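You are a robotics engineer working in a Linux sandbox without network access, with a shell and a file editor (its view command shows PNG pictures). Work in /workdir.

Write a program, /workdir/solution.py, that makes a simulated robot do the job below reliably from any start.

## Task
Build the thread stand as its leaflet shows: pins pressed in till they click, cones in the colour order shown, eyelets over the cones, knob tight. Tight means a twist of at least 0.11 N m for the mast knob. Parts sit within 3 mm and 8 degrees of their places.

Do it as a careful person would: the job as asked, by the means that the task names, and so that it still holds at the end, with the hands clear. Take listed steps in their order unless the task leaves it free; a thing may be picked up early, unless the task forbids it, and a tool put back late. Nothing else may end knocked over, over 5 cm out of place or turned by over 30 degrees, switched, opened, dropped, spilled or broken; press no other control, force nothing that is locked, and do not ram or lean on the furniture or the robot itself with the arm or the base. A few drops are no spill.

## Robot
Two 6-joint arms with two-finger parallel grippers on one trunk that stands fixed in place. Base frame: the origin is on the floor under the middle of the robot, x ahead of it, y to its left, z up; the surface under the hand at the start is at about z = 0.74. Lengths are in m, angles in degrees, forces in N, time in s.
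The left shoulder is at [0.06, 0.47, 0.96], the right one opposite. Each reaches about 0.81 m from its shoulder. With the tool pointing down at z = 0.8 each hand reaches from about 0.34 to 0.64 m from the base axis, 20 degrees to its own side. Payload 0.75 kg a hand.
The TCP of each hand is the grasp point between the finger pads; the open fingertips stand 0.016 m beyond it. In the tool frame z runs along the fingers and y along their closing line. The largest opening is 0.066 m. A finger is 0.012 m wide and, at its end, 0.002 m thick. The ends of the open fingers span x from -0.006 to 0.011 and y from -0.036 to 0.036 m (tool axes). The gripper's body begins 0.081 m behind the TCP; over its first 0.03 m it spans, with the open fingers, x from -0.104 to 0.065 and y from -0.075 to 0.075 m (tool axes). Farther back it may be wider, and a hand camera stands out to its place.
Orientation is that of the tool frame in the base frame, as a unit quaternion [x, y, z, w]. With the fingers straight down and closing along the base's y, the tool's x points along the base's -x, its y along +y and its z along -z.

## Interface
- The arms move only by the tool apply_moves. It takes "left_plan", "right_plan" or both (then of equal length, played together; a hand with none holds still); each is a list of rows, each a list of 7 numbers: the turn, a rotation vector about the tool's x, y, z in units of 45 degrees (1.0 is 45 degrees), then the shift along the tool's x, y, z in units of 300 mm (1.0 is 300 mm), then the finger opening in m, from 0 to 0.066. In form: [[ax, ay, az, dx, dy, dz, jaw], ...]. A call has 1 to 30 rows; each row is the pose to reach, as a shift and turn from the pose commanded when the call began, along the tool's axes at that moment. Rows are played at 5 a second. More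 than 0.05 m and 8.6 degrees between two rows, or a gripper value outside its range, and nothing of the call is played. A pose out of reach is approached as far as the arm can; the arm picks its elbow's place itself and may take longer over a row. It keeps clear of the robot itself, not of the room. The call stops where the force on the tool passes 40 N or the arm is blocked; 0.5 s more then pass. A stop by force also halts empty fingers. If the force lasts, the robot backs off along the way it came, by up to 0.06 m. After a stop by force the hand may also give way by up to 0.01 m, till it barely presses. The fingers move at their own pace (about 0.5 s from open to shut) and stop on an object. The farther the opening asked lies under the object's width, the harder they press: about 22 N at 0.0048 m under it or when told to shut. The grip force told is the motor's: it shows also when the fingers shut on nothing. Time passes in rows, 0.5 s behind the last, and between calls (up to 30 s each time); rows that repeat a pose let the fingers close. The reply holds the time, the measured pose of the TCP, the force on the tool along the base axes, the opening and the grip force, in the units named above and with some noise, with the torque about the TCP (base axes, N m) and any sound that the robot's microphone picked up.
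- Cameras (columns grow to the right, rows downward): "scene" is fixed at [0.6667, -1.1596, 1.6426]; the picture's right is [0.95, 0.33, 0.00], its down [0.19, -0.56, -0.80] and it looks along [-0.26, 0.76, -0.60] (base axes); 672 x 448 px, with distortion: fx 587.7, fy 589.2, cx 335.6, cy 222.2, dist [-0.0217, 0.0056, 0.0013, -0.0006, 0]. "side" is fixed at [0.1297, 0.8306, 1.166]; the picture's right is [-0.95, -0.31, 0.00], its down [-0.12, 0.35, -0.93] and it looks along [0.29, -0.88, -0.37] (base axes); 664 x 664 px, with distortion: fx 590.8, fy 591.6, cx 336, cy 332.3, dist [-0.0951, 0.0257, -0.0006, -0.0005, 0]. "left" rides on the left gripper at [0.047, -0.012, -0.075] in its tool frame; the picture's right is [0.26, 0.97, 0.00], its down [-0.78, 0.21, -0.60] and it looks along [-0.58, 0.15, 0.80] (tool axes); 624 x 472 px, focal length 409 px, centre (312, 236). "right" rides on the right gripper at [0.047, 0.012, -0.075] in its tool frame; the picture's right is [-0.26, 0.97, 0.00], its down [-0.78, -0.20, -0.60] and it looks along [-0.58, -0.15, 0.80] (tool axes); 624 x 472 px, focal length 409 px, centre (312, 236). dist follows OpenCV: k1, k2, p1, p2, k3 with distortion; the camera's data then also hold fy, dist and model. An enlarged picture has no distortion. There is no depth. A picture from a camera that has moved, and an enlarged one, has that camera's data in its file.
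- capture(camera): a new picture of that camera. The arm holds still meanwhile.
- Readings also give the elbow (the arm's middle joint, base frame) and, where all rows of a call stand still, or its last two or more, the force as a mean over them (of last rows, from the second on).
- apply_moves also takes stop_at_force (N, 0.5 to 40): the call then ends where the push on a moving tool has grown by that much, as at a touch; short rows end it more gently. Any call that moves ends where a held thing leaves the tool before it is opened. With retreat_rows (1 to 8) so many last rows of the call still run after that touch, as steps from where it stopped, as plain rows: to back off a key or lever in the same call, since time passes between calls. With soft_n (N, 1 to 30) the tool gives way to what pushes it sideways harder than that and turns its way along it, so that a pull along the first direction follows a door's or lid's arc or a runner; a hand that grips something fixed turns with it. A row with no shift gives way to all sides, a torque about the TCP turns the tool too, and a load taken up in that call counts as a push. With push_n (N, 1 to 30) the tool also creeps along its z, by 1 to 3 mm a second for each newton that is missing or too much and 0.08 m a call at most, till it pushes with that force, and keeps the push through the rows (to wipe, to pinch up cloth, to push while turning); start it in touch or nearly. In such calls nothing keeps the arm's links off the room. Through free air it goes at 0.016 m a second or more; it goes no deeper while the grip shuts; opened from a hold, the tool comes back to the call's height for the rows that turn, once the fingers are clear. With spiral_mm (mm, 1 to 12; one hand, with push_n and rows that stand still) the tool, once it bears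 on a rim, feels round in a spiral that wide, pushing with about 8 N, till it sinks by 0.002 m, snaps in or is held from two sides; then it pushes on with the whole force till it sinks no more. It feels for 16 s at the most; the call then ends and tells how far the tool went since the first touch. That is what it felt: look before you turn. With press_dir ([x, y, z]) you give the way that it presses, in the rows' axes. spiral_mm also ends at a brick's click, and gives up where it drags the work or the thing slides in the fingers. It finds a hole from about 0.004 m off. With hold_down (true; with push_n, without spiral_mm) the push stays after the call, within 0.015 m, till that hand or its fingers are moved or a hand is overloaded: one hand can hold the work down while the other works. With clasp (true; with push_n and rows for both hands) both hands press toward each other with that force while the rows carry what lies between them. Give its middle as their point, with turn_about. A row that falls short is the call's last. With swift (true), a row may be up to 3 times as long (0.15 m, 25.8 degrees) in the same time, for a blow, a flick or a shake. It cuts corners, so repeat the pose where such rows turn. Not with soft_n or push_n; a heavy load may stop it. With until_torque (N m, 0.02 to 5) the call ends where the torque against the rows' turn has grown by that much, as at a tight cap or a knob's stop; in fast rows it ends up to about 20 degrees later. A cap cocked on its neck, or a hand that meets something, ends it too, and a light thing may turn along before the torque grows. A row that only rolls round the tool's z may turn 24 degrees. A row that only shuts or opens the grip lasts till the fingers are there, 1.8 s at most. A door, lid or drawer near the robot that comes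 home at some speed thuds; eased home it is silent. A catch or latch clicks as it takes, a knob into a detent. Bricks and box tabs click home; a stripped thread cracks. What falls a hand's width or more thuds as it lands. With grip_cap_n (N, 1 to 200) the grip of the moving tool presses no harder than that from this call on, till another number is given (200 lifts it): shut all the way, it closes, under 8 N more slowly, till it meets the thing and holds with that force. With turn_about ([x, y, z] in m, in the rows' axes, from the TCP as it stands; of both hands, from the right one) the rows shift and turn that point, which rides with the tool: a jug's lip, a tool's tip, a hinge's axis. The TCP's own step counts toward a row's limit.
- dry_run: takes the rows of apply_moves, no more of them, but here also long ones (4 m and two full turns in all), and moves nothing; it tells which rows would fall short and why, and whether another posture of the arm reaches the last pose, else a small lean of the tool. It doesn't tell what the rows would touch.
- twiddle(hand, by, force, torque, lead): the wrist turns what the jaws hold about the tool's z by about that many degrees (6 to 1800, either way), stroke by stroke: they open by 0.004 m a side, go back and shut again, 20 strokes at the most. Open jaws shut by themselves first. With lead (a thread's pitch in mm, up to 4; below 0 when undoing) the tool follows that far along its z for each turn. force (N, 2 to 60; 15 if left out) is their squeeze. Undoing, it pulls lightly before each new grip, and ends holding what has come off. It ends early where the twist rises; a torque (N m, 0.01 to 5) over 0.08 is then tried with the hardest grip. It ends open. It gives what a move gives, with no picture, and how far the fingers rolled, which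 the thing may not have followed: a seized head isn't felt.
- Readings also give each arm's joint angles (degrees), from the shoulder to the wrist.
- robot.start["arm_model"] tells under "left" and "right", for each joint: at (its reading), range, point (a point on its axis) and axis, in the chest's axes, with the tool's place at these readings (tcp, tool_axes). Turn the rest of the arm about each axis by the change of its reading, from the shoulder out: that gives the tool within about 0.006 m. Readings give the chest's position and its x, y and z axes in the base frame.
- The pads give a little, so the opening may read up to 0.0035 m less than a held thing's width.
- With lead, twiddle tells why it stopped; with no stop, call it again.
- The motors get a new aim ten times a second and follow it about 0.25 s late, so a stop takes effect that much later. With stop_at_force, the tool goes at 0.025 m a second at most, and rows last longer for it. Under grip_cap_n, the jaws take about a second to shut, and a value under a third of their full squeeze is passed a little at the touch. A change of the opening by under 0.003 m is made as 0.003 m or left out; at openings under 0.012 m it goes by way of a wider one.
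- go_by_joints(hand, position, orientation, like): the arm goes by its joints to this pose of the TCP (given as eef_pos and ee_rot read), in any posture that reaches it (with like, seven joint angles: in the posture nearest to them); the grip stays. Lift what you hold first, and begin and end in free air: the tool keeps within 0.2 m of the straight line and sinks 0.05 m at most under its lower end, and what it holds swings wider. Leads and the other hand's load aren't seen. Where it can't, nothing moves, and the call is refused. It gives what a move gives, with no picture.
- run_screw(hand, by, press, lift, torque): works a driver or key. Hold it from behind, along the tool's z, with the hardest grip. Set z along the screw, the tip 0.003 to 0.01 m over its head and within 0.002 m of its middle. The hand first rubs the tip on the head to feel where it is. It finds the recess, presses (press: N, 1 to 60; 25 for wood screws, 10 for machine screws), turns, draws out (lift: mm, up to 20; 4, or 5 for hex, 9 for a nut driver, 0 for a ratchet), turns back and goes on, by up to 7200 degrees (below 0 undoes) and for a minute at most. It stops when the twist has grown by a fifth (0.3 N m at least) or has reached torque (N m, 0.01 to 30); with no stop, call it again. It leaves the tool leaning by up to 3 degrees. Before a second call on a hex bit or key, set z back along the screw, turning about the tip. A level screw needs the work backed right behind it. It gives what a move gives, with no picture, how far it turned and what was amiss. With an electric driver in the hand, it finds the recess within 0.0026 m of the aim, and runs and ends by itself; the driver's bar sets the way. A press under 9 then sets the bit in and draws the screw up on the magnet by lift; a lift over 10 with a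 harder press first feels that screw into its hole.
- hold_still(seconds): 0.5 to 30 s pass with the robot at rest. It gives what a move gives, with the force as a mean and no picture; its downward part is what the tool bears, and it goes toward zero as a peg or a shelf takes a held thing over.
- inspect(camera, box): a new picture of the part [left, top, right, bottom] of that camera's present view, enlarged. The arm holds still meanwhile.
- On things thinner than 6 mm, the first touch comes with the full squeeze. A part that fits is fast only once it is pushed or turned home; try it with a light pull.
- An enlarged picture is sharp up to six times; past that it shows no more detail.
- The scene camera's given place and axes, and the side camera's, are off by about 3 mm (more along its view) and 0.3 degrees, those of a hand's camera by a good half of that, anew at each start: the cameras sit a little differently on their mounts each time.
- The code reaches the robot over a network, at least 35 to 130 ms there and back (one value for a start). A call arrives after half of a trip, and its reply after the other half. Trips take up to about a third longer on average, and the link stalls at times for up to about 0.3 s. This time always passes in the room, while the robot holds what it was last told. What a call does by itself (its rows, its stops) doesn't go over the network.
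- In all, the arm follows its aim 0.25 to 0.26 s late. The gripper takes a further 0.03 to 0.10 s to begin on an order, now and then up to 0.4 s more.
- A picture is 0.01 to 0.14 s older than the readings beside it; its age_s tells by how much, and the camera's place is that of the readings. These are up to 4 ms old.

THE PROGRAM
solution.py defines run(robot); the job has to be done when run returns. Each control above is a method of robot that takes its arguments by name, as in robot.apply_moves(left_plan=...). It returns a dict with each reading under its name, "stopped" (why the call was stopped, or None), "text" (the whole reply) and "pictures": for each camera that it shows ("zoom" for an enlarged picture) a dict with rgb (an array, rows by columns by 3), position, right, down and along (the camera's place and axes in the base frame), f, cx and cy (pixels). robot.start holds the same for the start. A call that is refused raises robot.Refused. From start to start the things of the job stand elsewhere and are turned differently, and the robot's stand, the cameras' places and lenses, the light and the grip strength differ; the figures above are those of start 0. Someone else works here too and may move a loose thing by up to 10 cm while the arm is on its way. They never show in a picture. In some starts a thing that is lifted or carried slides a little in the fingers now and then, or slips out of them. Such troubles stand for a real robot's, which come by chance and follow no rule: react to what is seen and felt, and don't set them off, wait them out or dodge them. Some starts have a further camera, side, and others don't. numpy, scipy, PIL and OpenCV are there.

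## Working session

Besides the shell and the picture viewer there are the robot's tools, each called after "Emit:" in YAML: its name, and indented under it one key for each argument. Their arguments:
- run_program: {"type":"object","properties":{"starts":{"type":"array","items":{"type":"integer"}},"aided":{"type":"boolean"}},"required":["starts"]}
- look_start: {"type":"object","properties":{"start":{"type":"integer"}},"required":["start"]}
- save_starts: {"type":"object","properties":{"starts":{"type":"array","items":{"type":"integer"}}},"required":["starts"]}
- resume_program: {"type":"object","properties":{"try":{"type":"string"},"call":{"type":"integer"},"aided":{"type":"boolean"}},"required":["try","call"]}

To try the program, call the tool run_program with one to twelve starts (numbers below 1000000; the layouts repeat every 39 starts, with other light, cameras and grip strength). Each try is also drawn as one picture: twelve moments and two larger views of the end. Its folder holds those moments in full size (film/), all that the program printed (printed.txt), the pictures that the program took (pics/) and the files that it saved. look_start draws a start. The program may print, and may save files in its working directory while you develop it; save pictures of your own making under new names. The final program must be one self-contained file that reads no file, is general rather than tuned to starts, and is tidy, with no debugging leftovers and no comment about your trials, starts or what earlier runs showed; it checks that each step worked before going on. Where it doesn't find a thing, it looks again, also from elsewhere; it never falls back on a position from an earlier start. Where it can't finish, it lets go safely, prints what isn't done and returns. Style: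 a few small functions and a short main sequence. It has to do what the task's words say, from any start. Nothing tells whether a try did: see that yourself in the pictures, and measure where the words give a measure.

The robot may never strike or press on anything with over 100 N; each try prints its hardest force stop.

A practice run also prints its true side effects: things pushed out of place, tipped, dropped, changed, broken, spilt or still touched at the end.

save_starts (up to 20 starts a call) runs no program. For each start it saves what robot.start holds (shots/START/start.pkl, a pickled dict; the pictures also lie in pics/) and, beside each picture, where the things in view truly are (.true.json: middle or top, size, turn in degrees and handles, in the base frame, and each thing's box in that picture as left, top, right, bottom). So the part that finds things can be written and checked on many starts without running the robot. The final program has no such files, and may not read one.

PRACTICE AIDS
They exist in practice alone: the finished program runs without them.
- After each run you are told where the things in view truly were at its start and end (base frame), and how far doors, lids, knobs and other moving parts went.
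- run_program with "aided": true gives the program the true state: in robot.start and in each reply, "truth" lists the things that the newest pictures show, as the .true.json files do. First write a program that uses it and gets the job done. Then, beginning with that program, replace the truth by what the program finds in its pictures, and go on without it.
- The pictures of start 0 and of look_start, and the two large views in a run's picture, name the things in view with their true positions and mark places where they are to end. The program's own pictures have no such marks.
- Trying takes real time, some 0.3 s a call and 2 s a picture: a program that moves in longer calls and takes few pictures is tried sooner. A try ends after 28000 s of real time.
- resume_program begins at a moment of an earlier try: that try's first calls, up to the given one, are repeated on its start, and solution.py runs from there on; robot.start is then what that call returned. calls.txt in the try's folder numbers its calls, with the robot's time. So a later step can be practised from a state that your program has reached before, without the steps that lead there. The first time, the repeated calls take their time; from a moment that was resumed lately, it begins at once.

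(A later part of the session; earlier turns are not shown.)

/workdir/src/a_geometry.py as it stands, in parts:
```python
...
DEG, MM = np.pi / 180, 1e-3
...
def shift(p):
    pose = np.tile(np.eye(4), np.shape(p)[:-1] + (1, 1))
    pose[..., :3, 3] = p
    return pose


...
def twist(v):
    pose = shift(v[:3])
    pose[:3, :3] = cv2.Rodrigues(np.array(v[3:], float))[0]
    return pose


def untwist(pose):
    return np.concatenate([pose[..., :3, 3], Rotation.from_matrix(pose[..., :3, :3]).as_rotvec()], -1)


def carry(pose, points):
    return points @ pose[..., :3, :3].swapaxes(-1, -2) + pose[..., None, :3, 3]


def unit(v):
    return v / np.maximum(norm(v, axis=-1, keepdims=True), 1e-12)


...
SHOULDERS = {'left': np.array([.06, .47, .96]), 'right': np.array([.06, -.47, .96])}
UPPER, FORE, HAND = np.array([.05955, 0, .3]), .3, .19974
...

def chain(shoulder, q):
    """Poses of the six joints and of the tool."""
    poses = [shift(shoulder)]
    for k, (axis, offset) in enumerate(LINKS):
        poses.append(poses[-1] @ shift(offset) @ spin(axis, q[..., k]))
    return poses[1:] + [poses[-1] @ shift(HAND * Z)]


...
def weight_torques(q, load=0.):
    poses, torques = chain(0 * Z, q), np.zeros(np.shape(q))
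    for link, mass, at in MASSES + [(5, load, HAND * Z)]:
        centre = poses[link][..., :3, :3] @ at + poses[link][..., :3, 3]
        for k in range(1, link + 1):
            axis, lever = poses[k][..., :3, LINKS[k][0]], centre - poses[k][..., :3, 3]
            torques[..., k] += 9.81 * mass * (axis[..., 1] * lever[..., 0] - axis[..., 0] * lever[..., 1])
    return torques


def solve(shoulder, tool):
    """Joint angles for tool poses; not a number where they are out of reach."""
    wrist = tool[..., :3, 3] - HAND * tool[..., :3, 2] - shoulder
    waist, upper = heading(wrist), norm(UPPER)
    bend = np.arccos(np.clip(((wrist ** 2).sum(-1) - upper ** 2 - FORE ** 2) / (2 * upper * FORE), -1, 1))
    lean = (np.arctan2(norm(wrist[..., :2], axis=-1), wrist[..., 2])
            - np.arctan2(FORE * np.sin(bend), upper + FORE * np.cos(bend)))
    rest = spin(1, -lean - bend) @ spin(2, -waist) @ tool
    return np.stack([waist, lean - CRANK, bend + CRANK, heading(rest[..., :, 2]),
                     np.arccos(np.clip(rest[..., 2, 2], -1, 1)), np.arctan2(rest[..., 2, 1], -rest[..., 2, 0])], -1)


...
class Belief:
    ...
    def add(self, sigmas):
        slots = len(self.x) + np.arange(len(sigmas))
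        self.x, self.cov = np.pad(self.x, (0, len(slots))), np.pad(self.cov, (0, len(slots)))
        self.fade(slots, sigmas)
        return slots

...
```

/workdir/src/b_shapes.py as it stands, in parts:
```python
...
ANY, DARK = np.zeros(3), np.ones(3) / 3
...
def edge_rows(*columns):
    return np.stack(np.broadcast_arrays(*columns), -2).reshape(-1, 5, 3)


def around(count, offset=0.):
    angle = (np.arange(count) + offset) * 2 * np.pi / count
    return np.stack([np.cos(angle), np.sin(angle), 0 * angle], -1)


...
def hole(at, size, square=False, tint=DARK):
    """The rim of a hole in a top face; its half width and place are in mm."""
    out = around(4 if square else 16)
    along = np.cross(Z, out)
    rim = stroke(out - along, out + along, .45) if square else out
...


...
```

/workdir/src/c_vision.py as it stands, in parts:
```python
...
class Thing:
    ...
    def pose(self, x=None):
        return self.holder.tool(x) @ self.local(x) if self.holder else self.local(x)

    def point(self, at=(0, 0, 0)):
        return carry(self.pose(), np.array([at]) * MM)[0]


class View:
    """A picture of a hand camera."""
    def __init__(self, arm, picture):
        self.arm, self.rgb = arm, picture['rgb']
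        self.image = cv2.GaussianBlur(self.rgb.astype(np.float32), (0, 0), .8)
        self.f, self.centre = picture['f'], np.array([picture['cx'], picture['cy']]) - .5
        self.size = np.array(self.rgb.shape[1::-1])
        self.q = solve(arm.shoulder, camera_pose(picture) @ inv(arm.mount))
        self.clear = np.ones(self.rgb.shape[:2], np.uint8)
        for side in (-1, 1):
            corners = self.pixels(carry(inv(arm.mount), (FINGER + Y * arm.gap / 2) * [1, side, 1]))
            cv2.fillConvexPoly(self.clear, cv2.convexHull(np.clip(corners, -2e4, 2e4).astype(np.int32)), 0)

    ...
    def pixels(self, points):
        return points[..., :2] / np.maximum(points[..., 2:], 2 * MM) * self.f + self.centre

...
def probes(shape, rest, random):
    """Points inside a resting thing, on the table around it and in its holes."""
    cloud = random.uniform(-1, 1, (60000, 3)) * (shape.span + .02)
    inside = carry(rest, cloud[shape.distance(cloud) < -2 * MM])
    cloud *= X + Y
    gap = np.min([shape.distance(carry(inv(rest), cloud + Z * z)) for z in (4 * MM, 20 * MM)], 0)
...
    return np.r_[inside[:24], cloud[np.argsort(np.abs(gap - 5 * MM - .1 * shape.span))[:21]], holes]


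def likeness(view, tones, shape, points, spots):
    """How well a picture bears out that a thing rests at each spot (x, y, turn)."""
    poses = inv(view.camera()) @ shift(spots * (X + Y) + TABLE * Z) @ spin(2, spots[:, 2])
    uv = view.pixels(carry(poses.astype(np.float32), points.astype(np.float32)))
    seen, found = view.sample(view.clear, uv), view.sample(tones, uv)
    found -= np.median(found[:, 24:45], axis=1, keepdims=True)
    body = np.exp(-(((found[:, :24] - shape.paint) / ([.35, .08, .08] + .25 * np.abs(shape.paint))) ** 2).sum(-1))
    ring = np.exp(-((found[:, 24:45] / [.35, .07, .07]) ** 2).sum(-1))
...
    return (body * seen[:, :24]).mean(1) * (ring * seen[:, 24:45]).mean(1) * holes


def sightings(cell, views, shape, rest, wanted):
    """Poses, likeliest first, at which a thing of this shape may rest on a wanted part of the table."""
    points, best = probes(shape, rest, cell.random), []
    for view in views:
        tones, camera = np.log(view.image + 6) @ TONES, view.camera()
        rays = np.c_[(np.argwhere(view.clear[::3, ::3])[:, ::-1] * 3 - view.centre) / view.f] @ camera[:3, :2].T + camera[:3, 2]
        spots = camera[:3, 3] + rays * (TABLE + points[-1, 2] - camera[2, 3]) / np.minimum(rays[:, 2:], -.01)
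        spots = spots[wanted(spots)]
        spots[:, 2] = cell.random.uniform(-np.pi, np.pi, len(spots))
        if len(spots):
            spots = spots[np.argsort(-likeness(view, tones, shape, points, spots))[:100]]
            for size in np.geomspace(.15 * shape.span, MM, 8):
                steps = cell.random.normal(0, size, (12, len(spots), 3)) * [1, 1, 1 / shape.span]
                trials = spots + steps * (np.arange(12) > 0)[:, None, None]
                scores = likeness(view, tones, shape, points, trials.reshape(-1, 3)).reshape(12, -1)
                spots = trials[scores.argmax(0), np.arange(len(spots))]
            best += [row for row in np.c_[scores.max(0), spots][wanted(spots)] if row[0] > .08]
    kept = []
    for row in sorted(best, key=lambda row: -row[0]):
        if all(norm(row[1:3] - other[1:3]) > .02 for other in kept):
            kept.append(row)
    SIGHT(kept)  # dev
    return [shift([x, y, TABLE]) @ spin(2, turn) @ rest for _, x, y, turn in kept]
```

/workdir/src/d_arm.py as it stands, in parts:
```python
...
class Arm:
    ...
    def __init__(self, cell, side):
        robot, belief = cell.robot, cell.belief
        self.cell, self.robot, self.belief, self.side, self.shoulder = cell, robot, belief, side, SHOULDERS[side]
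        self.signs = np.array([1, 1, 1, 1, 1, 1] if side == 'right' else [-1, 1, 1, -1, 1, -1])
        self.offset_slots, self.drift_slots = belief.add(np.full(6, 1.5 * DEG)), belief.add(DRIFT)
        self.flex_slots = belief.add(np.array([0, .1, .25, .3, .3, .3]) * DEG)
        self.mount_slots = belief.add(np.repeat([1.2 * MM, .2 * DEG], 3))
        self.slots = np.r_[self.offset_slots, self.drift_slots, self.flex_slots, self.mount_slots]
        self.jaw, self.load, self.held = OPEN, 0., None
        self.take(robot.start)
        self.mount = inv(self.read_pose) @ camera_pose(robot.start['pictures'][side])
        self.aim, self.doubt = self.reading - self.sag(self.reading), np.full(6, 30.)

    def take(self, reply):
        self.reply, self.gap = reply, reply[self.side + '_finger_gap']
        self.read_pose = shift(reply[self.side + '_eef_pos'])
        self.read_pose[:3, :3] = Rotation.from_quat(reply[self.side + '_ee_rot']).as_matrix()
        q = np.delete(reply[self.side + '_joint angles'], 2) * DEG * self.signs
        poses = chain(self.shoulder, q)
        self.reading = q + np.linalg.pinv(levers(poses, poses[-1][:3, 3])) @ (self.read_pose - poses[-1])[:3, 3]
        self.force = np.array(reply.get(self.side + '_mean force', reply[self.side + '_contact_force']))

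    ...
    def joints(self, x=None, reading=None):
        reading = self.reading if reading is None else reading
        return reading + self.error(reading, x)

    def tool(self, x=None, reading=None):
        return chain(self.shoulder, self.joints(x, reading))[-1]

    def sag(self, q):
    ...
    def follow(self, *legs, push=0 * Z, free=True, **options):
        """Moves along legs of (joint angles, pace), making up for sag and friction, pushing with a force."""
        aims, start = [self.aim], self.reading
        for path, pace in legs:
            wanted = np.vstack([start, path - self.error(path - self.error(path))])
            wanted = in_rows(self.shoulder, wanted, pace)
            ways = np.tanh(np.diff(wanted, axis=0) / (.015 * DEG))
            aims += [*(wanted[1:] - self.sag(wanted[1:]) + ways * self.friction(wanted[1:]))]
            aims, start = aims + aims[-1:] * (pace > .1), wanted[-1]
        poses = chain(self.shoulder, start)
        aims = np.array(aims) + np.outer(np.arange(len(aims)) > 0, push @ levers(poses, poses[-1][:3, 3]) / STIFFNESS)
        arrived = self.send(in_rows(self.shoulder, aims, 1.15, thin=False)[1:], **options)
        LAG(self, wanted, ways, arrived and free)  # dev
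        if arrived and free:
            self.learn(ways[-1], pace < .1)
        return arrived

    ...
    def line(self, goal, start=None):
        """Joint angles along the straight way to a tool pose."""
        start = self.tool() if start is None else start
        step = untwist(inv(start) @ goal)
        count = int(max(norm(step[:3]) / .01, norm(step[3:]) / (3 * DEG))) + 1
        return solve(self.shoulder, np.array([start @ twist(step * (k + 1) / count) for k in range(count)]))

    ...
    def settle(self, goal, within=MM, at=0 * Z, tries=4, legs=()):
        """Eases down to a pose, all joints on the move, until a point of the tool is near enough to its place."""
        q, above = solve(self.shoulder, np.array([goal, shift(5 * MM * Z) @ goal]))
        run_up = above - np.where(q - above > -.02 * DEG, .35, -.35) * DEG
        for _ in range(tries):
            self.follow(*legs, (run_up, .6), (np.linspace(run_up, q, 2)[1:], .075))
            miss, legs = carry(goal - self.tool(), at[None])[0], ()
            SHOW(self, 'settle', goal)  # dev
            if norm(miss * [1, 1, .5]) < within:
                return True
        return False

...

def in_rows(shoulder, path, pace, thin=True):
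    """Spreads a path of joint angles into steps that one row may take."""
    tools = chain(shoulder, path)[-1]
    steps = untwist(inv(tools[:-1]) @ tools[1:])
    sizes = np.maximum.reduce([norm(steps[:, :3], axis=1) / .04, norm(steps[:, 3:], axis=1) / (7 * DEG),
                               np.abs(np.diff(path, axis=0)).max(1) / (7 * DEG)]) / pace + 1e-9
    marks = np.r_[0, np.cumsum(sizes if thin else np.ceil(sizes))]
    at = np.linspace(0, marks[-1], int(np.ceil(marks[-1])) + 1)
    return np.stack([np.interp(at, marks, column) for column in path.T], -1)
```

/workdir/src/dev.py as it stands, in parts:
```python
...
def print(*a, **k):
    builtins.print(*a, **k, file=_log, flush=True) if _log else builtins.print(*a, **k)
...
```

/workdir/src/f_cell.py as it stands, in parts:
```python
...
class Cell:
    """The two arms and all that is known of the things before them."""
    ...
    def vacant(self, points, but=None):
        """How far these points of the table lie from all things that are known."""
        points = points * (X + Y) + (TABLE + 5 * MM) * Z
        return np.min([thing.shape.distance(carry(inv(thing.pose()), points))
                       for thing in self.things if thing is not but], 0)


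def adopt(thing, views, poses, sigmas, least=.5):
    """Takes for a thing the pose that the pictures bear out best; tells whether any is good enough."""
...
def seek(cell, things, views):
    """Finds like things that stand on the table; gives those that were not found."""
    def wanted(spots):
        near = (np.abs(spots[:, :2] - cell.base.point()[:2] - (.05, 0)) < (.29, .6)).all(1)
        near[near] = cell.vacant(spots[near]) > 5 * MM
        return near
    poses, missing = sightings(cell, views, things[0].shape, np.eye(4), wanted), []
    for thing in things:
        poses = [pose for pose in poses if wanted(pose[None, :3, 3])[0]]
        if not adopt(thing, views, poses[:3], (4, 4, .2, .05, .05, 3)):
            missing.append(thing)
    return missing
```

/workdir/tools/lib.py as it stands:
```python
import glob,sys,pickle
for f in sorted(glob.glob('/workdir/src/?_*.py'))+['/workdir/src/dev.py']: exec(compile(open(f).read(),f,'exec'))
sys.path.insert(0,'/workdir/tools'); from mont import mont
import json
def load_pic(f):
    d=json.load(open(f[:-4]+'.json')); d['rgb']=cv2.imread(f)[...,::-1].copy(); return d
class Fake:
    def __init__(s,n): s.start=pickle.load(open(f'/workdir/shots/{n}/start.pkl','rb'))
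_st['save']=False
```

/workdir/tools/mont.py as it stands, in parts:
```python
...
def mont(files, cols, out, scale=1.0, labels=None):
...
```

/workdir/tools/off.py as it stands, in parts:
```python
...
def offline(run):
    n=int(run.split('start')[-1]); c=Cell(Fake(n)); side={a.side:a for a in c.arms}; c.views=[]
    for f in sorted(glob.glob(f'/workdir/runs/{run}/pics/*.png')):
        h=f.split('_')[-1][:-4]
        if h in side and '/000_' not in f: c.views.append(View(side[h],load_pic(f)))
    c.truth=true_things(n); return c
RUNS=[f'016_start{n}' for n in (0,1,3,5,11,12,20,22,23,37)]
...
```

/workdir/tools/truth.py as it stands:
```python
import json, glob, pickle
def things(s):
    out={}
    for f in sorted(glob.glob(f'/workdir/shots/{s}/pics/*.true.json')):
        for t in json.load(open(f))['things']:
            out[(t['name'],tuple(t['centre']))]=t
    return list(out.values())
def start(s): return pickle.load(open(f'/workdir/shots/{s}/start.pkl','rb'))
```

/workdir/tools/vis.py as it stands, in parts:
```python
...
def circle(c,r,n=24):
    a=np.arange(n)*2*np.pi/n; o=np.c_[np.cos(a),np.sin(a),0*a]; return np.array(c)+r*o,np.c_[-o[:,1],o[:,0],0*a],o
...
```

```bash
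cd /workdir && python - <<'E'
p='src/a_geometry.py'; s=open(p).read()
s=s.replace('''def chain(shoulder, q):
    """Poses of the six joints and of the tool."""
    poses = [shift(shoulder)]''','''def chain(root, q):
    """Poses of the six joints and of the tool, from the pose of the shoulder."""
    poses = [root]''')
s=s.replace("poses, torques = chain(0 * Z, q)","poses, torques = chain(np.eye(4), q)")
s=s.replace('''def solve(shoulder, tool):
    """Joint angles for tool poses; not a number where they are out of reach."""
    wrist = tool[..., :3, 3] - HAND * tool[..., :3, 2] - shoulder
''','''def solve(root, tool):
    """Joint angles for tool poses; the elbow comes out straight where they are out of reach."""
    tool = inv(root) @ tool
    wrist = tool[..., :3, 3] - HAND * tool[..., :3, 2]
''')
open(p,'w').write(s)

p='src/d_arm.py'; s=open(p).read()
s=s.replace("self.side, self.shoulder = cell, robot, belief, side, SHOULDERS[side]","self.side = cell, robot, belief, side\n        self.shoulder, self.read_root = SHOULDERS[side], shift(SHOULDERS[side])")
s=s.replace("np.array([0, .1, .25, .3, .3, .3]) * DEG","np.array([0, .05, .15, .2, .3, .2]) * DEG")
s=s.replace('''        self.mount_slots = belief.add(np.repeat([1.2 * MM, .2 * DEG], 3))
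        self.slots = np.r_[self.offset_slots, self.drift_slots, self.flex_slots, self.mount_slots]''','''        self.mount_slots = belief.add(np.repeat([1.5 * MM, .2 * DEG], 3))
        self.root_slots = belief.add(np.repeat([4.5 * MM, .25 * DEG], 3))
        self.slots = np.arange(self.offset_slots[0], self.root_slots[-1] + 1)''')
s=s.replace('''    def tool(self, x=None, reading=None):
        return chain(self.shoulder, self.joints(x, reading))[-1]
''','''    def root(self, x=None):
        return self.read_root @ twist((self.belief.x if x is None else x)[self.root_slots])

    def tool(self, x=None, reading=None):
        return chain(self.root(x), self.joints(x, reading))[-1]
''')
s=s.replace("return solve(self.shoulder, np.array([start","return solve(self.root(), np.array([start").replace("q, above = solve(self.shoulder,","q, above = solve(self.root(),")
s=s.replace("chain(self.shoulder,","chain(self.read_root,").replace("in_rows(self.shoulder, ","in_rows(").replace("def in_rows(shoulder, ","def in_rows(").replace("chain(shoulder, path)","chain(np.eye(4), path)")
open(p,'w').write(s)
p='src/e_plan.py'; s=open(p).read()
s=s.replace("arm.shoulder","arm.root()"); open(p,'w').write(s)
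p='src/c_vision.py'; s=open(p).read()
s=s.replace("solve(arm.shoulder,","solve(arm.read_root,")
s=s.replace('''    holes = carry(rest, shape.holes) if len(shape.holes) == 1 and rest[2, 2] > .9 else np.zeros((0, 3))
''','''    holes = carry(rest, shape.holes) if len(shape.holes) == 7 and rest[2, 2] > .9 else np.zeros((0, 3))
''')
s=s.replace('''    holes = np.clip(shape.paint[0] - found[:, 45:, 0], .05, .7).mean(1) / .7 if len(points) > 45 else 1
''','''    holes = np.clip(2 * (found[:, 45:-1, 0].min(1) - found[:, -1, 0]), .05, 1) if len(points) > 45 else 1
''')
s=s.replace('''        spots = spots[wanted(spots)]
        spots[:, 2] = cell.random.uniform(-np.pi, np.pi, len(spots))
        if len(spots):
            spots = spots[np.argsort(-likeness(view, tones, shape, points, spots))[:100]]
''','''        spots[:, 2] = cell.random.uniform(-np.pi, np.pi, len(spots))
        spots = spots[(np.abs(spots[:, :2] - middle[:2]) < reach).all(1)]
        if len(spots):
            spots = spots[np.argsort(-likeness(view, tones, shape, points, spots))[:150]]
''').replace("def sightings(cell, views, shape, rest, wanted):","def sightings(cell, views, shape, rest, middle, reach):").replace("on a wanted part of the table","within reach of a point of the table").replace("np.c_[scores.max(0), spots][wanted(spots)] if row[0] > .08","np.c_[scores.max(0), spots] if row[0] > .06")
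open(p,'w').write(s)
p='src/b_shapes.py'; s=open(p).read()
s=s.replace('''    return edge_rows((at + rim * size) * MM, along, Z + out * 1e-3, 0 * Z, tint), [], [np.multiply(at, MM)] * int(tint is DARK)
''','''    probes = (at + np.r_[around(6) * (size + 3.5), [0 * Z]]) * MM if tint is DARK else []
    return edge_rows((at + rim * size) * MM, along, Z + out * 1e-3, 0 * Z, tint), [], probes
''')
open(p,'w').write(s)
p='src/f_cell.py'; s=open(p).read()
a=s.index("    def wanted(spots):"); b=s.index("        if not adopt(thing, views, poses[:3]")
s=s[:a]+'''    poses, missing = sightings(cell, views, things[0].shape, np.eye(4), cell.base.point((50, 0, 0)), (.29, .6)), []
    for thing in things:
        poses = [pose for pose in poses[:30] if cell.vacant(pose[None, :3, 3]) > 5 * MM]
'''+s[b:]
open(p,'w').write(s)
E
cat > tools/an18.py <<'E'
exec(open('/workdir/tools/off.py').read())
ims=[]
def show(v):
    im=np.clip(v.rgb[...,::-1]*1.6,0,255).astype(np.uint8); cs,_=cv2.findContours(v.clear,cv2.RETR_LIST,cv2.CHAIN_APPROX_NONE); cv2.drawContours(im,cs,-1,(0,255,255),1); ims.append(im)
for run,idx in(('016_start23',(0,9)),('016_start1',(0,9))):
    c=offline(run)
    for i in idx: show(c.views[i])
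c=Cell(Fake(4)); R=c.arms[1]; R.gap=.0063
for f in sorted(glob.glob('runs/014_start4/pics/*right.png'))[-3:-1]: show(View(R,load_pic(f)))
mont(ims,3,'view/a.png',.8)
E
python tools/an18.py
```

```text
(no output)
```

View /workdir/view/a.png

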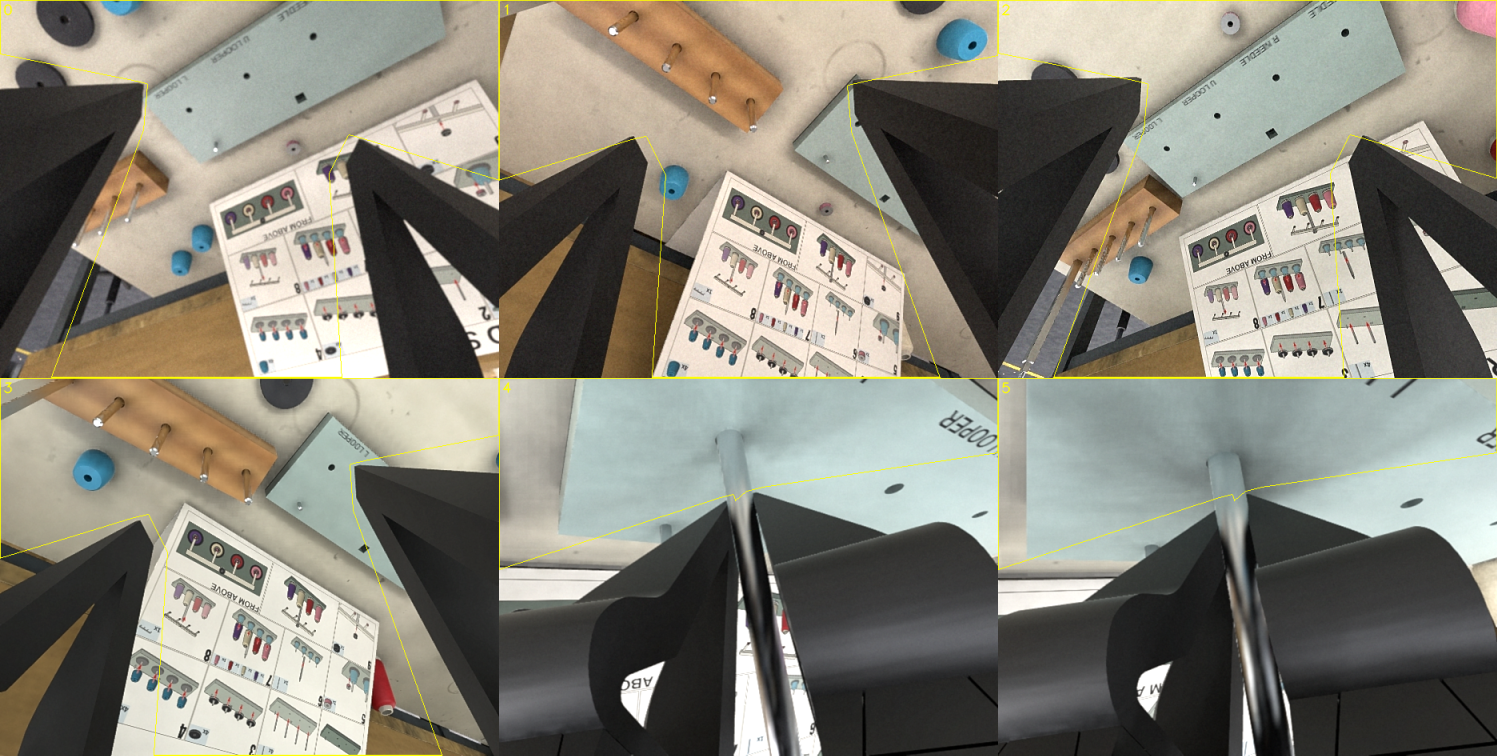

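```bash
cd /workdir && cat > tools/an19.py <<'E'
exec(open('/workdir/tools/off.py').read())
ims=[]
for run in RUNS[:6]:
    c=offline(run)
    for arm in c.arms[1:]:
        V=[v for v in c.views if v.arm is arm]; im=np.max([v.rgb for v in V],0)[...,::-1]
        im=(255*(im/255.)**.5).astype(np.uint8)
        for sd in(-1,1):
            P=np.array([[x,sd*(33+y),z] for x,y,z in[(6,0,16),(-6,0,16),(6,2,16),(-6,2,16),(6,0,0),(-6,0,0),(6,0,-20),(-6,0,-20)]])*MM; uv=V[0].pixels(carry(inv(arm.mount),P)); m=uv[[0,1]].mean(0)+[sd*15,30]
            cr=cv2.resize(cv2.getRectSubPix(im,(130,130),tuple(m)),None,fx=3,fy=3,interpolation=cv2.INTER_CUBIC)
            for p in (uv-m)*3+194.5: cv2.circle(cr,(int(p[0]),int(p[1])),2,(0,0,255),-1)
            ims.append(cr)
mont(ims,4,'view/a.png')
E
python tools/an19.py
```

```text
(no output)
```

View /workdir/view/a.png

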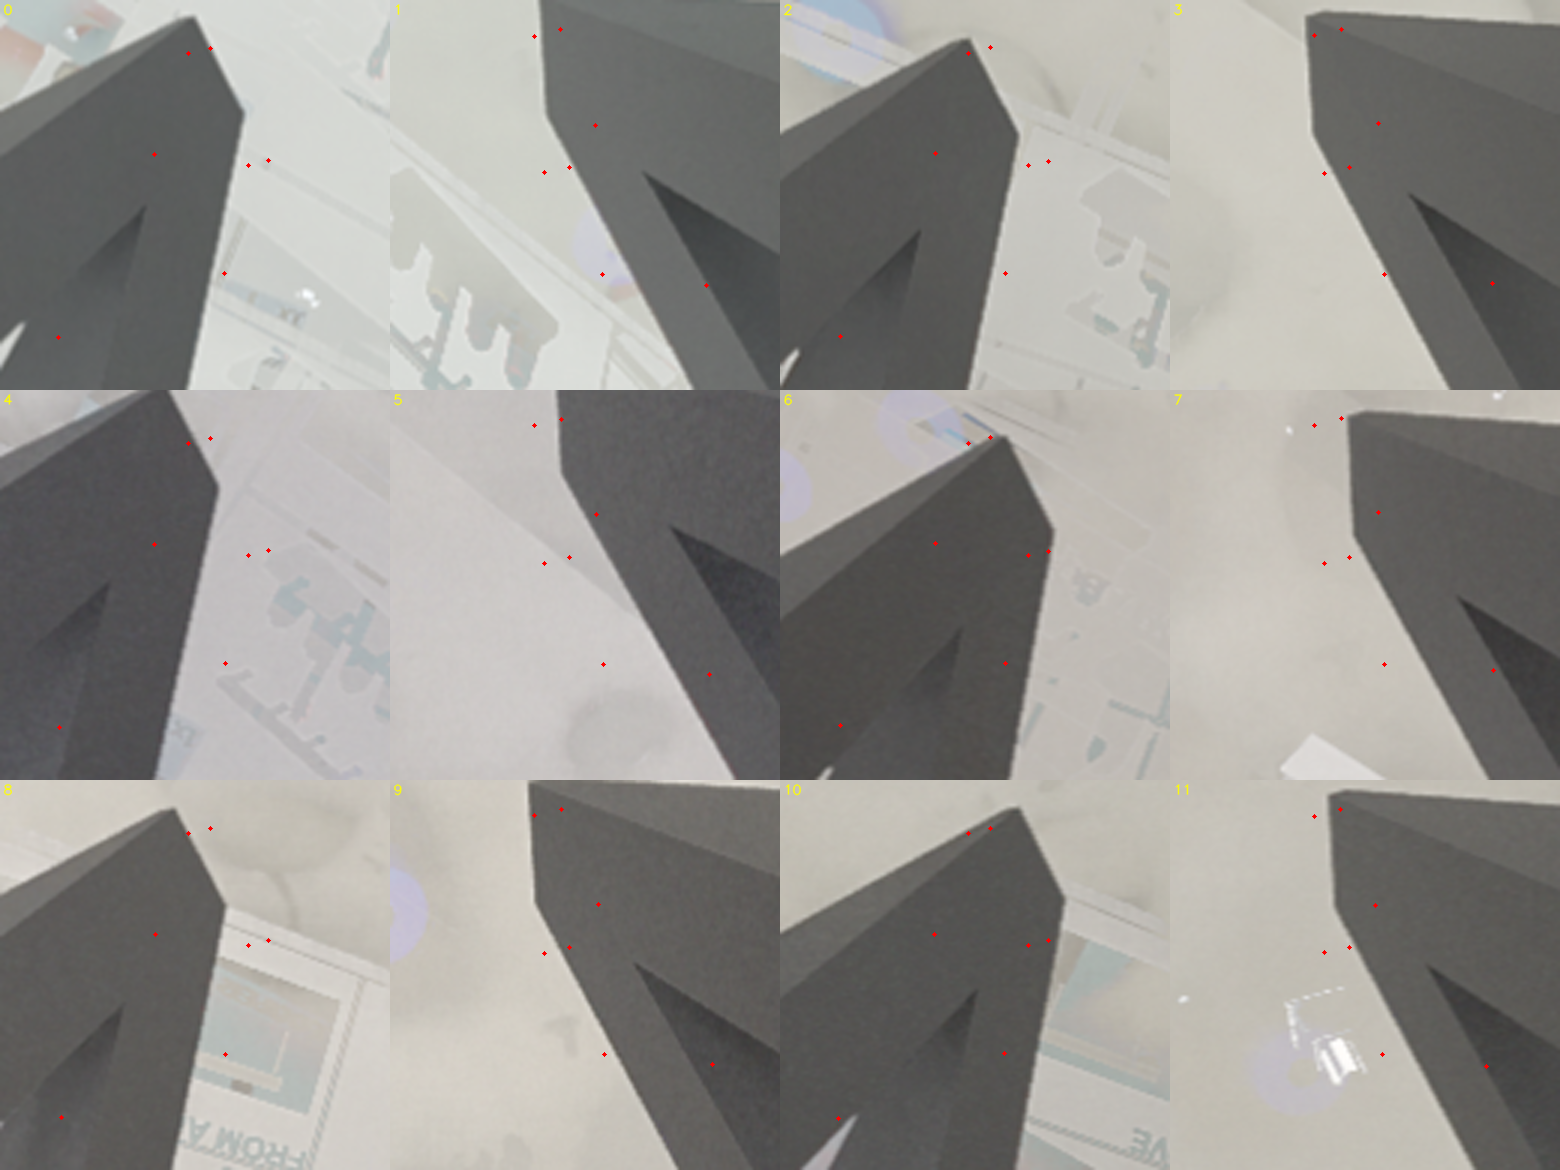

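```bash
cd /workdir && cat > tools/an20.py <<'E'
exec(open('/workdir/tools/off.py').read())
from scipy.optimize import least_squares
inst=[]
for run in RUNS:
    c=offline(run)
    for arm in c.arms:
        V=[v for v in c.views if v.arm is arm]; g=np.max([v.rgb.astype(np.float32).mean(2) for v in V],0); g=cv2.resize(cv2.GaussianBlur(g,(0,0),.7),None,fx=4,fy=4,interpolation=cv2.INTER_CUBIC)
        m=(g<75).astype(np.uint8); cs,_=cv2.findContours(m,cv2.RETR_EXTERNAL,cv2.CHAIN_APPROX_NONE); pts=(np.concatenate([k[:,0] for k in cs if len(k)>800])+.5)/4-.5
        pts=pts[(pts[:,0]>3)&(pts[:,0]<620)&(pts[:,1]<400)&(pts[:,1]>30)][::8]; inst.append((V[0],arm.mount,pts,arm.gap))
def model(p,sd):
    xa,xb,y,t,xc,xd,yd=p; P=np.array([[xc,y,-30],[xb,y,16],[xa,y,16],[xa,y+t,16],[xd,y+yd,-14]]); P[:,1]=sd*(P[:,1]+33); return P*MM
def dist(pts,uv):
    a,b=uv[:-1],uv[1:]; s=np.clip(((pts[:,None]-a)*(b-a)).sum(-1)/((b-a)**2).sum(-1),0,1); return norm(pts[:,None]-a-s[...,None]*(b-a),axis=-1).min(1)
SG=np.repeat([2*MM,.2*DEG],3)
def one(p,w,k):
    v,M,pts,_=inst[k]; return np.minimum(*[dist(pts,v.pixels(carry(inv(M@twist(w*SG)),model(p,sd)))) for sd in(-1,1)])
p=np.array([7,-3.5,0,1.3,-14,12,12.]); W=np.zeros((len(inst),6))
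for it,sc in enumerate((20,10,4,2,1,1)):
    r=lambda x:np.concatenate([np.r_[np.minimum(one(x[:7],x[7+6*k:13+6*k],k),3*sc)*.5,x[7+6*k:13+6*k]] for k in range(len(inst))])
    s=least_squares(r,np.r_[p,W.ravel()],loss='soft_l1',f_scale=sc,max_nfev=8); p,W=s.x[:7],s.x[7:].reshape(-1,6); print(p.round(2),np.median(np.concatenate([one(p,W[k],k) for k in range(len(inst))])).round(2))
print((W*SG/np.repeat([MM,DEG],3)).round(1)); print((W*SG/np.repeat([MM,DEG],3)).std(0))
ims=[]
for k in(0,1,4,5):
    v,M,pts,_=inst[k]; im=np.clip(v.rgb[...,::-1]*1.6,0,255).astype(np.uint8)
    for sd in(-1,1): cv2.polylines(im,[(v.pixels(carry(inv(M@twist(W[k]*SG)),model(p,sd)))*16).astype(np.int32)],False,(0,255,255),1,cv2.LINE_AA,4)
    ims.append(im)
mont(ims,2,'view/a.png')
E
time python tools/an20.py
```

```text
[13.58  6.7  -7.99  0.   -1.38 19.81 12.12] 1.3
[15.35  7.72 -8.03  0.84  0.05 21.26 14.52] 0.47
[ 9.    1.49 -8.2   1.01 -6.06 15.09 14.37] 0.36
[ 4.93 -2.47 -8.41  1.09 -9.96 11.51 12.84] 0.28
[  2.66  -4.59  -8.78   1.1  -12.07   9.97  10.31] 0.21
[  2.77  -4.52  -8.64   1.1  -11.99  10.14  10.09] 0.2
[[ 1.3 -1.5 31.2  0.4 -2.1 -0.4]
 [-2.2 -1.  29.9  0.1  2.   0.3]
 [ 1.3 -1.7 30.8 -0.2 -1.9 -0.5]
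 [-1.4 -1.9 29.2  0.3  1.9  0.6]
 [ 0.5 -1.8 32.4  0.2 -2.  -0.7]
 [-1.2 -0.4 33.2 -0.2  1.7  0.6]
 [ 1.  -2.2 28.6  0.2 -2.1 -0.5]
 [-3.  -2.8 29.2  0.1  1.4  0.3]
 [ 2.7 -2.  26.   0.1 -1.8 -0.4]
 [-1.  -1.7 30.5  0.   1.9  0.5]
 [ 1.3 -0.2 29.6  0.  -2.1 -0.4]
 [-3.2 -0.7 26.5  0.3  1.5  0.3]
 [ 2.4 -1.9 28.3  0.2 -1.9 -0.5]
 [-1.  -1.6 29.2  0.1  2.2  0.5]
 [ 2.9 -0.7 28.6  0.2 -1.7 -0.5]
 [-2.2 -0.6 28.9  0.1  1.7  0.3]
 [ 0.7 -1.9 29.6  0.2 -1.6 -0.3]
 [-1.1 -1.1 30.5  0.   2.   0.3]
 [ 2.  -3.2 30.2  0.3 -1.9 -0.4]
 [-1.2 -0.7 30.  -0.   1.8  0.5]]
[1.863 0.772 1.645 0.148 1.864 0.458]
real	0m55.336s
user	1m3.099s
sys	0m0.492s
```

View /workdir/view/a.png

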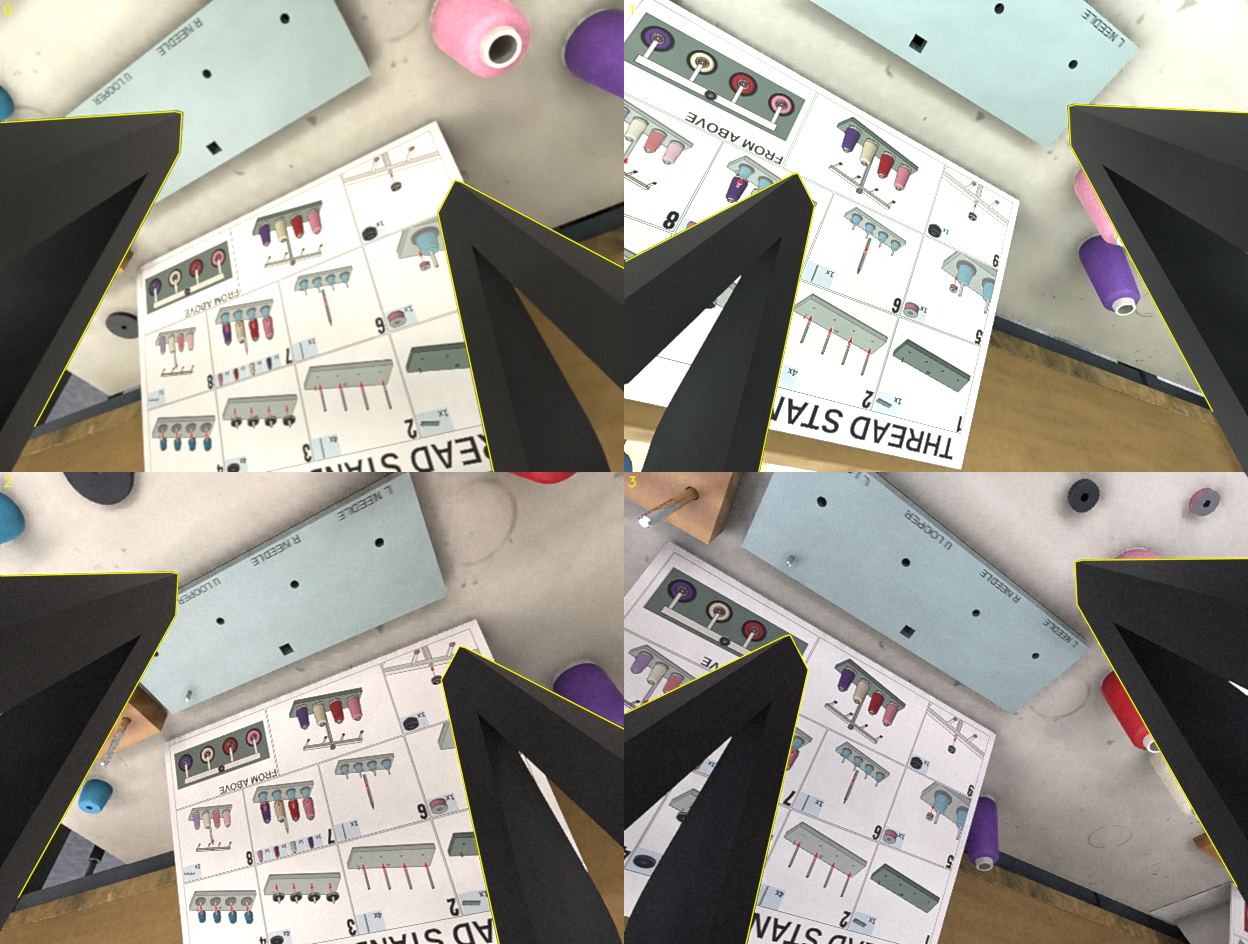

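```bash
cd /workdir && cat >> tools/an20.py <<'E'
UV=np.array([[inst[k][0].pixels(carry(inv(inst[k][1]@twist(W[k]*SG)),model(p,sd))) for sd in(-1,1)] for k in range(len(inst))]); pickle.dump((UV,[inst[0][1],inst[1][1]]),open('/tmp/fing.pkl','wb'))
E
python tools/an20.py >/dev/null; cat > tools/an21.py <<'E'
exec(open('/workdir/tools/lib.py').read())
UV,M=pickle.load(open('/tmp/fing.pkl','rb')); print(M[0][:3,3]/MM,M[1][:3,3]/MM)
for f in(0,1):
  for j in(1,2,3):
    R=[]
    for s in(0,1):
        uv=UV[s::2,f,j].mean(0); d=unit(M[s][:3,:3]@np.r_[(uv-[311.5,235.5])/408.7,1]); R.append((M[s][:3,3],d))
    A=sum(np.eye(3)-np.outer(d,d) for o,d in R); b=sum((np.eye(3)-np.outer(d,d))@o for o,d in R)
    print(f,j,(np.linalg.solve(A,b)/MM).round(1),'at z16',[((o+d*(.016-o[2])/d[2])/MM).round(1) for o,d in R],UV[::2,f,j].std(0).round(1))
E
python tools/an21.py
```

```text
[ 48.027 -12.618 -75.811] [ 47.295  12.959 -75.635]
0 1 [ -1.8 -33.7  17.7] at z16 [array([ -0.6, -33.2,  16. ]), array([ -1.2, -32.9,  16. ])] [2.4 4.3]
0 2 [  8.  -34.   18.5] at z16 [array([  9.3, -33.4,  16. ]), array([  8.8, -32.8,  16. ])] [2.4 5. ]
0 3 [  8.1 -35.4  18.3] at z16 [array([  9.3, -34.9,  16. ]), array([  8.8, -34.3,  16. ])] [2.5 5.1]
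1 1 [-1.2 34.1 16.4] at z16 [array([-0.9, 33.8, 16. ]), array([-1.1, 34. , 16. ])] [5.3 3.5]
1 2 [ 8.5 34.4 17.2] at z16 [array([ 9.2, 33.7, 16. ]), array([ 8.8, 34.1, 16. ])] [5.9 3.7]
1 3 [ 8.6 35.8 16.9] at z16 [array([ 9.2, 35.3, 16. ]), array([ 8.8, 35.6, 16. ])] [6.  3.7]
```

```bash
cd /workdir && cat > tools/an22.py <<'E'
exec(open('/workdir/tools/lib.py').read())
A=np.array([[untwist(a.mount) for a in Cell(Fake(n)).arms] for n in range(39)])/np.repeat([MM,DEG],3)
print(A.mean(0),A.std(0))
UV,M=pickle.load(open('/tmp/fing.pkl','rb'))
N=[0,1,3,5,11,12,20,22,23,37]
for s in(0,1): print(np.c_[A[N,s]-A.mean(0)[s],UV[s::2,:,2].reshape(10,4)-UV[s::2,:,2].reshape(10,4).mean(0)].round(1))
E
python tools/an22.py; cat start0/pics/000_left.json
```

```text
[[ 47.052 -12.672 -75.716 -31.17  -23.986  72.405]
 [ 47.295  12.479 -75.619 -25.707 -33.395 100.793]] [[0.617 0.612 0.171 0.063 0.09  0.087]
 [0.356 0.392 0.129 0.069 0.083 0.084]]
[[ 1.   0.1 -0.1 -0.  -0.   0.   1.8  5.   4.6  4.6]
 [-0.9  0.4  0.  -0.   0.  -0.1 -1.1 -9.2  5.3 -6.7]
 [-0.1  0.9  0.  -0.1 -0.1 -0.1 -1.8 -6.3  9.1 -1.7]
 [-0.5  1.2  0.1 -0.1  0.  -0.1  1.   2.4 -1.2  1.7]
 [-0.9  0.1  0.2  0.1  0.1  0.   1.8  6.1 -9.1  2.7]
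 [ 0.6 -0.2  0.2  0.  -0.  -0.   5.5 -3.9  4.4 -4.5]
 [-1.   0.3 -0.  -0.   0.1 -0.1 -2.9 -0.2 -6.  -0.7]
 [ 0.7 -0.5 -0.1 -0.   0.   0.1 -2.4  2.  -8.5  0.4]
 [-0.4  1.4 -0.2  0.  -0.1 -0.1 -1.6 -2.  -1.  -1.8]
 [-0.8 -0.2 -0.2 -0.  -0.  -0.1 -0.2  6.   2.3  6. ]]
[[  0.    0.5  -0.   -0.   -0.    0.   -1.7  -0.9  -1.5  -0.4]
 [ -0.3  -0.5  -0.1  -0.   -0.   -0.1  -0.3   3.8  -2.1   4.4]
 [ -0.2  -0.    0.   -0.1  -0.1  -0.   -9.3 -11.2   4.9 -16.7]
 [ -0.7  -0.5  -0.1  -0.    0.    0.   11.4   5.7  11.    6.4]
 [ -0.   -0.4   0.1   0.1  -0.   -0.   -4.3   2.5  -1.3   1.7]
 [  0.2   0.4   0.   -0.1   0.   -0.1  13.4   3.    1.3   7. ]
 [  0.   -0.5  -0.    0.   -0.    0.   -4.    2.6  -6.5   3.7]
 [  0.5   0.3   0.2  -0.2   0.1   0.1   2.8   1.1  -1.5   2.2]
 [ -0.4  -0.1  -0.1  -0.1  -0.1   0.   -6.5  -4.2  -3.4  -5. ]
 [  0.1  -0.5  -0.   -0.    0.1  -0.   -1.6  -2.4  -1.   -3.3]]
{"position": [0.2372, -0.0574, 1.053], "right": [-0.25, 0.968, 0.0232], "down": [0.7814, 0.1875, 0.5952], "along": [0.5718, 0.167, -0.8032], "f": 408.7, "cx": 312.0, "cy": 236.0, "age_s": 0.044}
```

```bash
cd /workdir && cat > tools/an21.py <<'E'
exec(open('/workdir/tools/lib.py').read())
UV,_=pickle.load(open('/tmp/fing.pkl','rb'))
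M=[twist(np.mean([untwist(Cell(Fake(n)).arms[s].mount) for n in range(39)],0)) for s in(0,1)]
ray=lambda s,f,j:(M[s][:3,3],unit(M[s][:3,:3]@np.r_[(UV[s::2,f,j].mean(0)-[311.5,235.5])/408.7,1]))
for f in(0,1):
    sg=2*f-1
    for j in(0,1,2): print(f,j,[((o+d*(sg*.0335-o[1])/d[1])/MM).round(1) for o,d in[ray(s,f,j) for s in(0,1)]],[((o+d*(.016-o[2])/d[2])/MM).round(1) for o,d in[ray(s,f,j) for s in(0,1)]])
    N=[unit(np.cross(ray(s,f,3)[1],ray(s,f,4)[1])) for s in(0,1)]; d=np.cross(*N); print('outer dir',d/d[2]*-30, 'normals',N)
E
python tools/an21.py
```

```text
0 0 [array([ -7.9, -33.5, -48.3]), array([-14.5, -33.5, -46.2])] [array([-136.7,  -82.3,   16. ]), array([-145.3, -130.7,   16. ])]
0 1 [array([ -2.1, -33.5,  17.1]), array([ -1.4, -33.5,  16.5])] [array([ -1.5, -33.3,  16. ]), array([ -1.2, -33.3,  16. ])]
0 2 [array([  8.2, -33.5,  16.5]), array([  8.6, -33.5,  16.7])] [array([  8.4, -33.4,  16. ]), array([  8.9, -33.2,  16. ])]
outer dir [  5.603 -14.934 -30.   ] normals [array([ 0.905, -0.288,  0.312]), array([ 0.935, -0.215,  0.282])]
1 0 [array([-14.6,  33.5, -46.7]), array([ -7.1,  33.5, -48.3])] [array([-147.7,  133.1,   16. ]), array([-135.4,   83.1,   16. ])]
1 1 [array([-1.5, 33.5, 15.5]), array([-0.9, 33.5, 15.9])] [array([-1.7, 33.7, 16. ]), array([-1. , 33.5, 16. ])]
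1 2 [array([ 8.5, 33.5, 15.7]), array([ 9.2, 33.5, 15.3])] [array([ 8.3, 33.6, 16. ]), array([ 8.8, 33.7, 16. ])]
outer dir [  5.689  14.566 -30.   ] normals [array([-0.935, -0.216, -0.282]), array([-0.907, -0.285, -0.31 ])]
```

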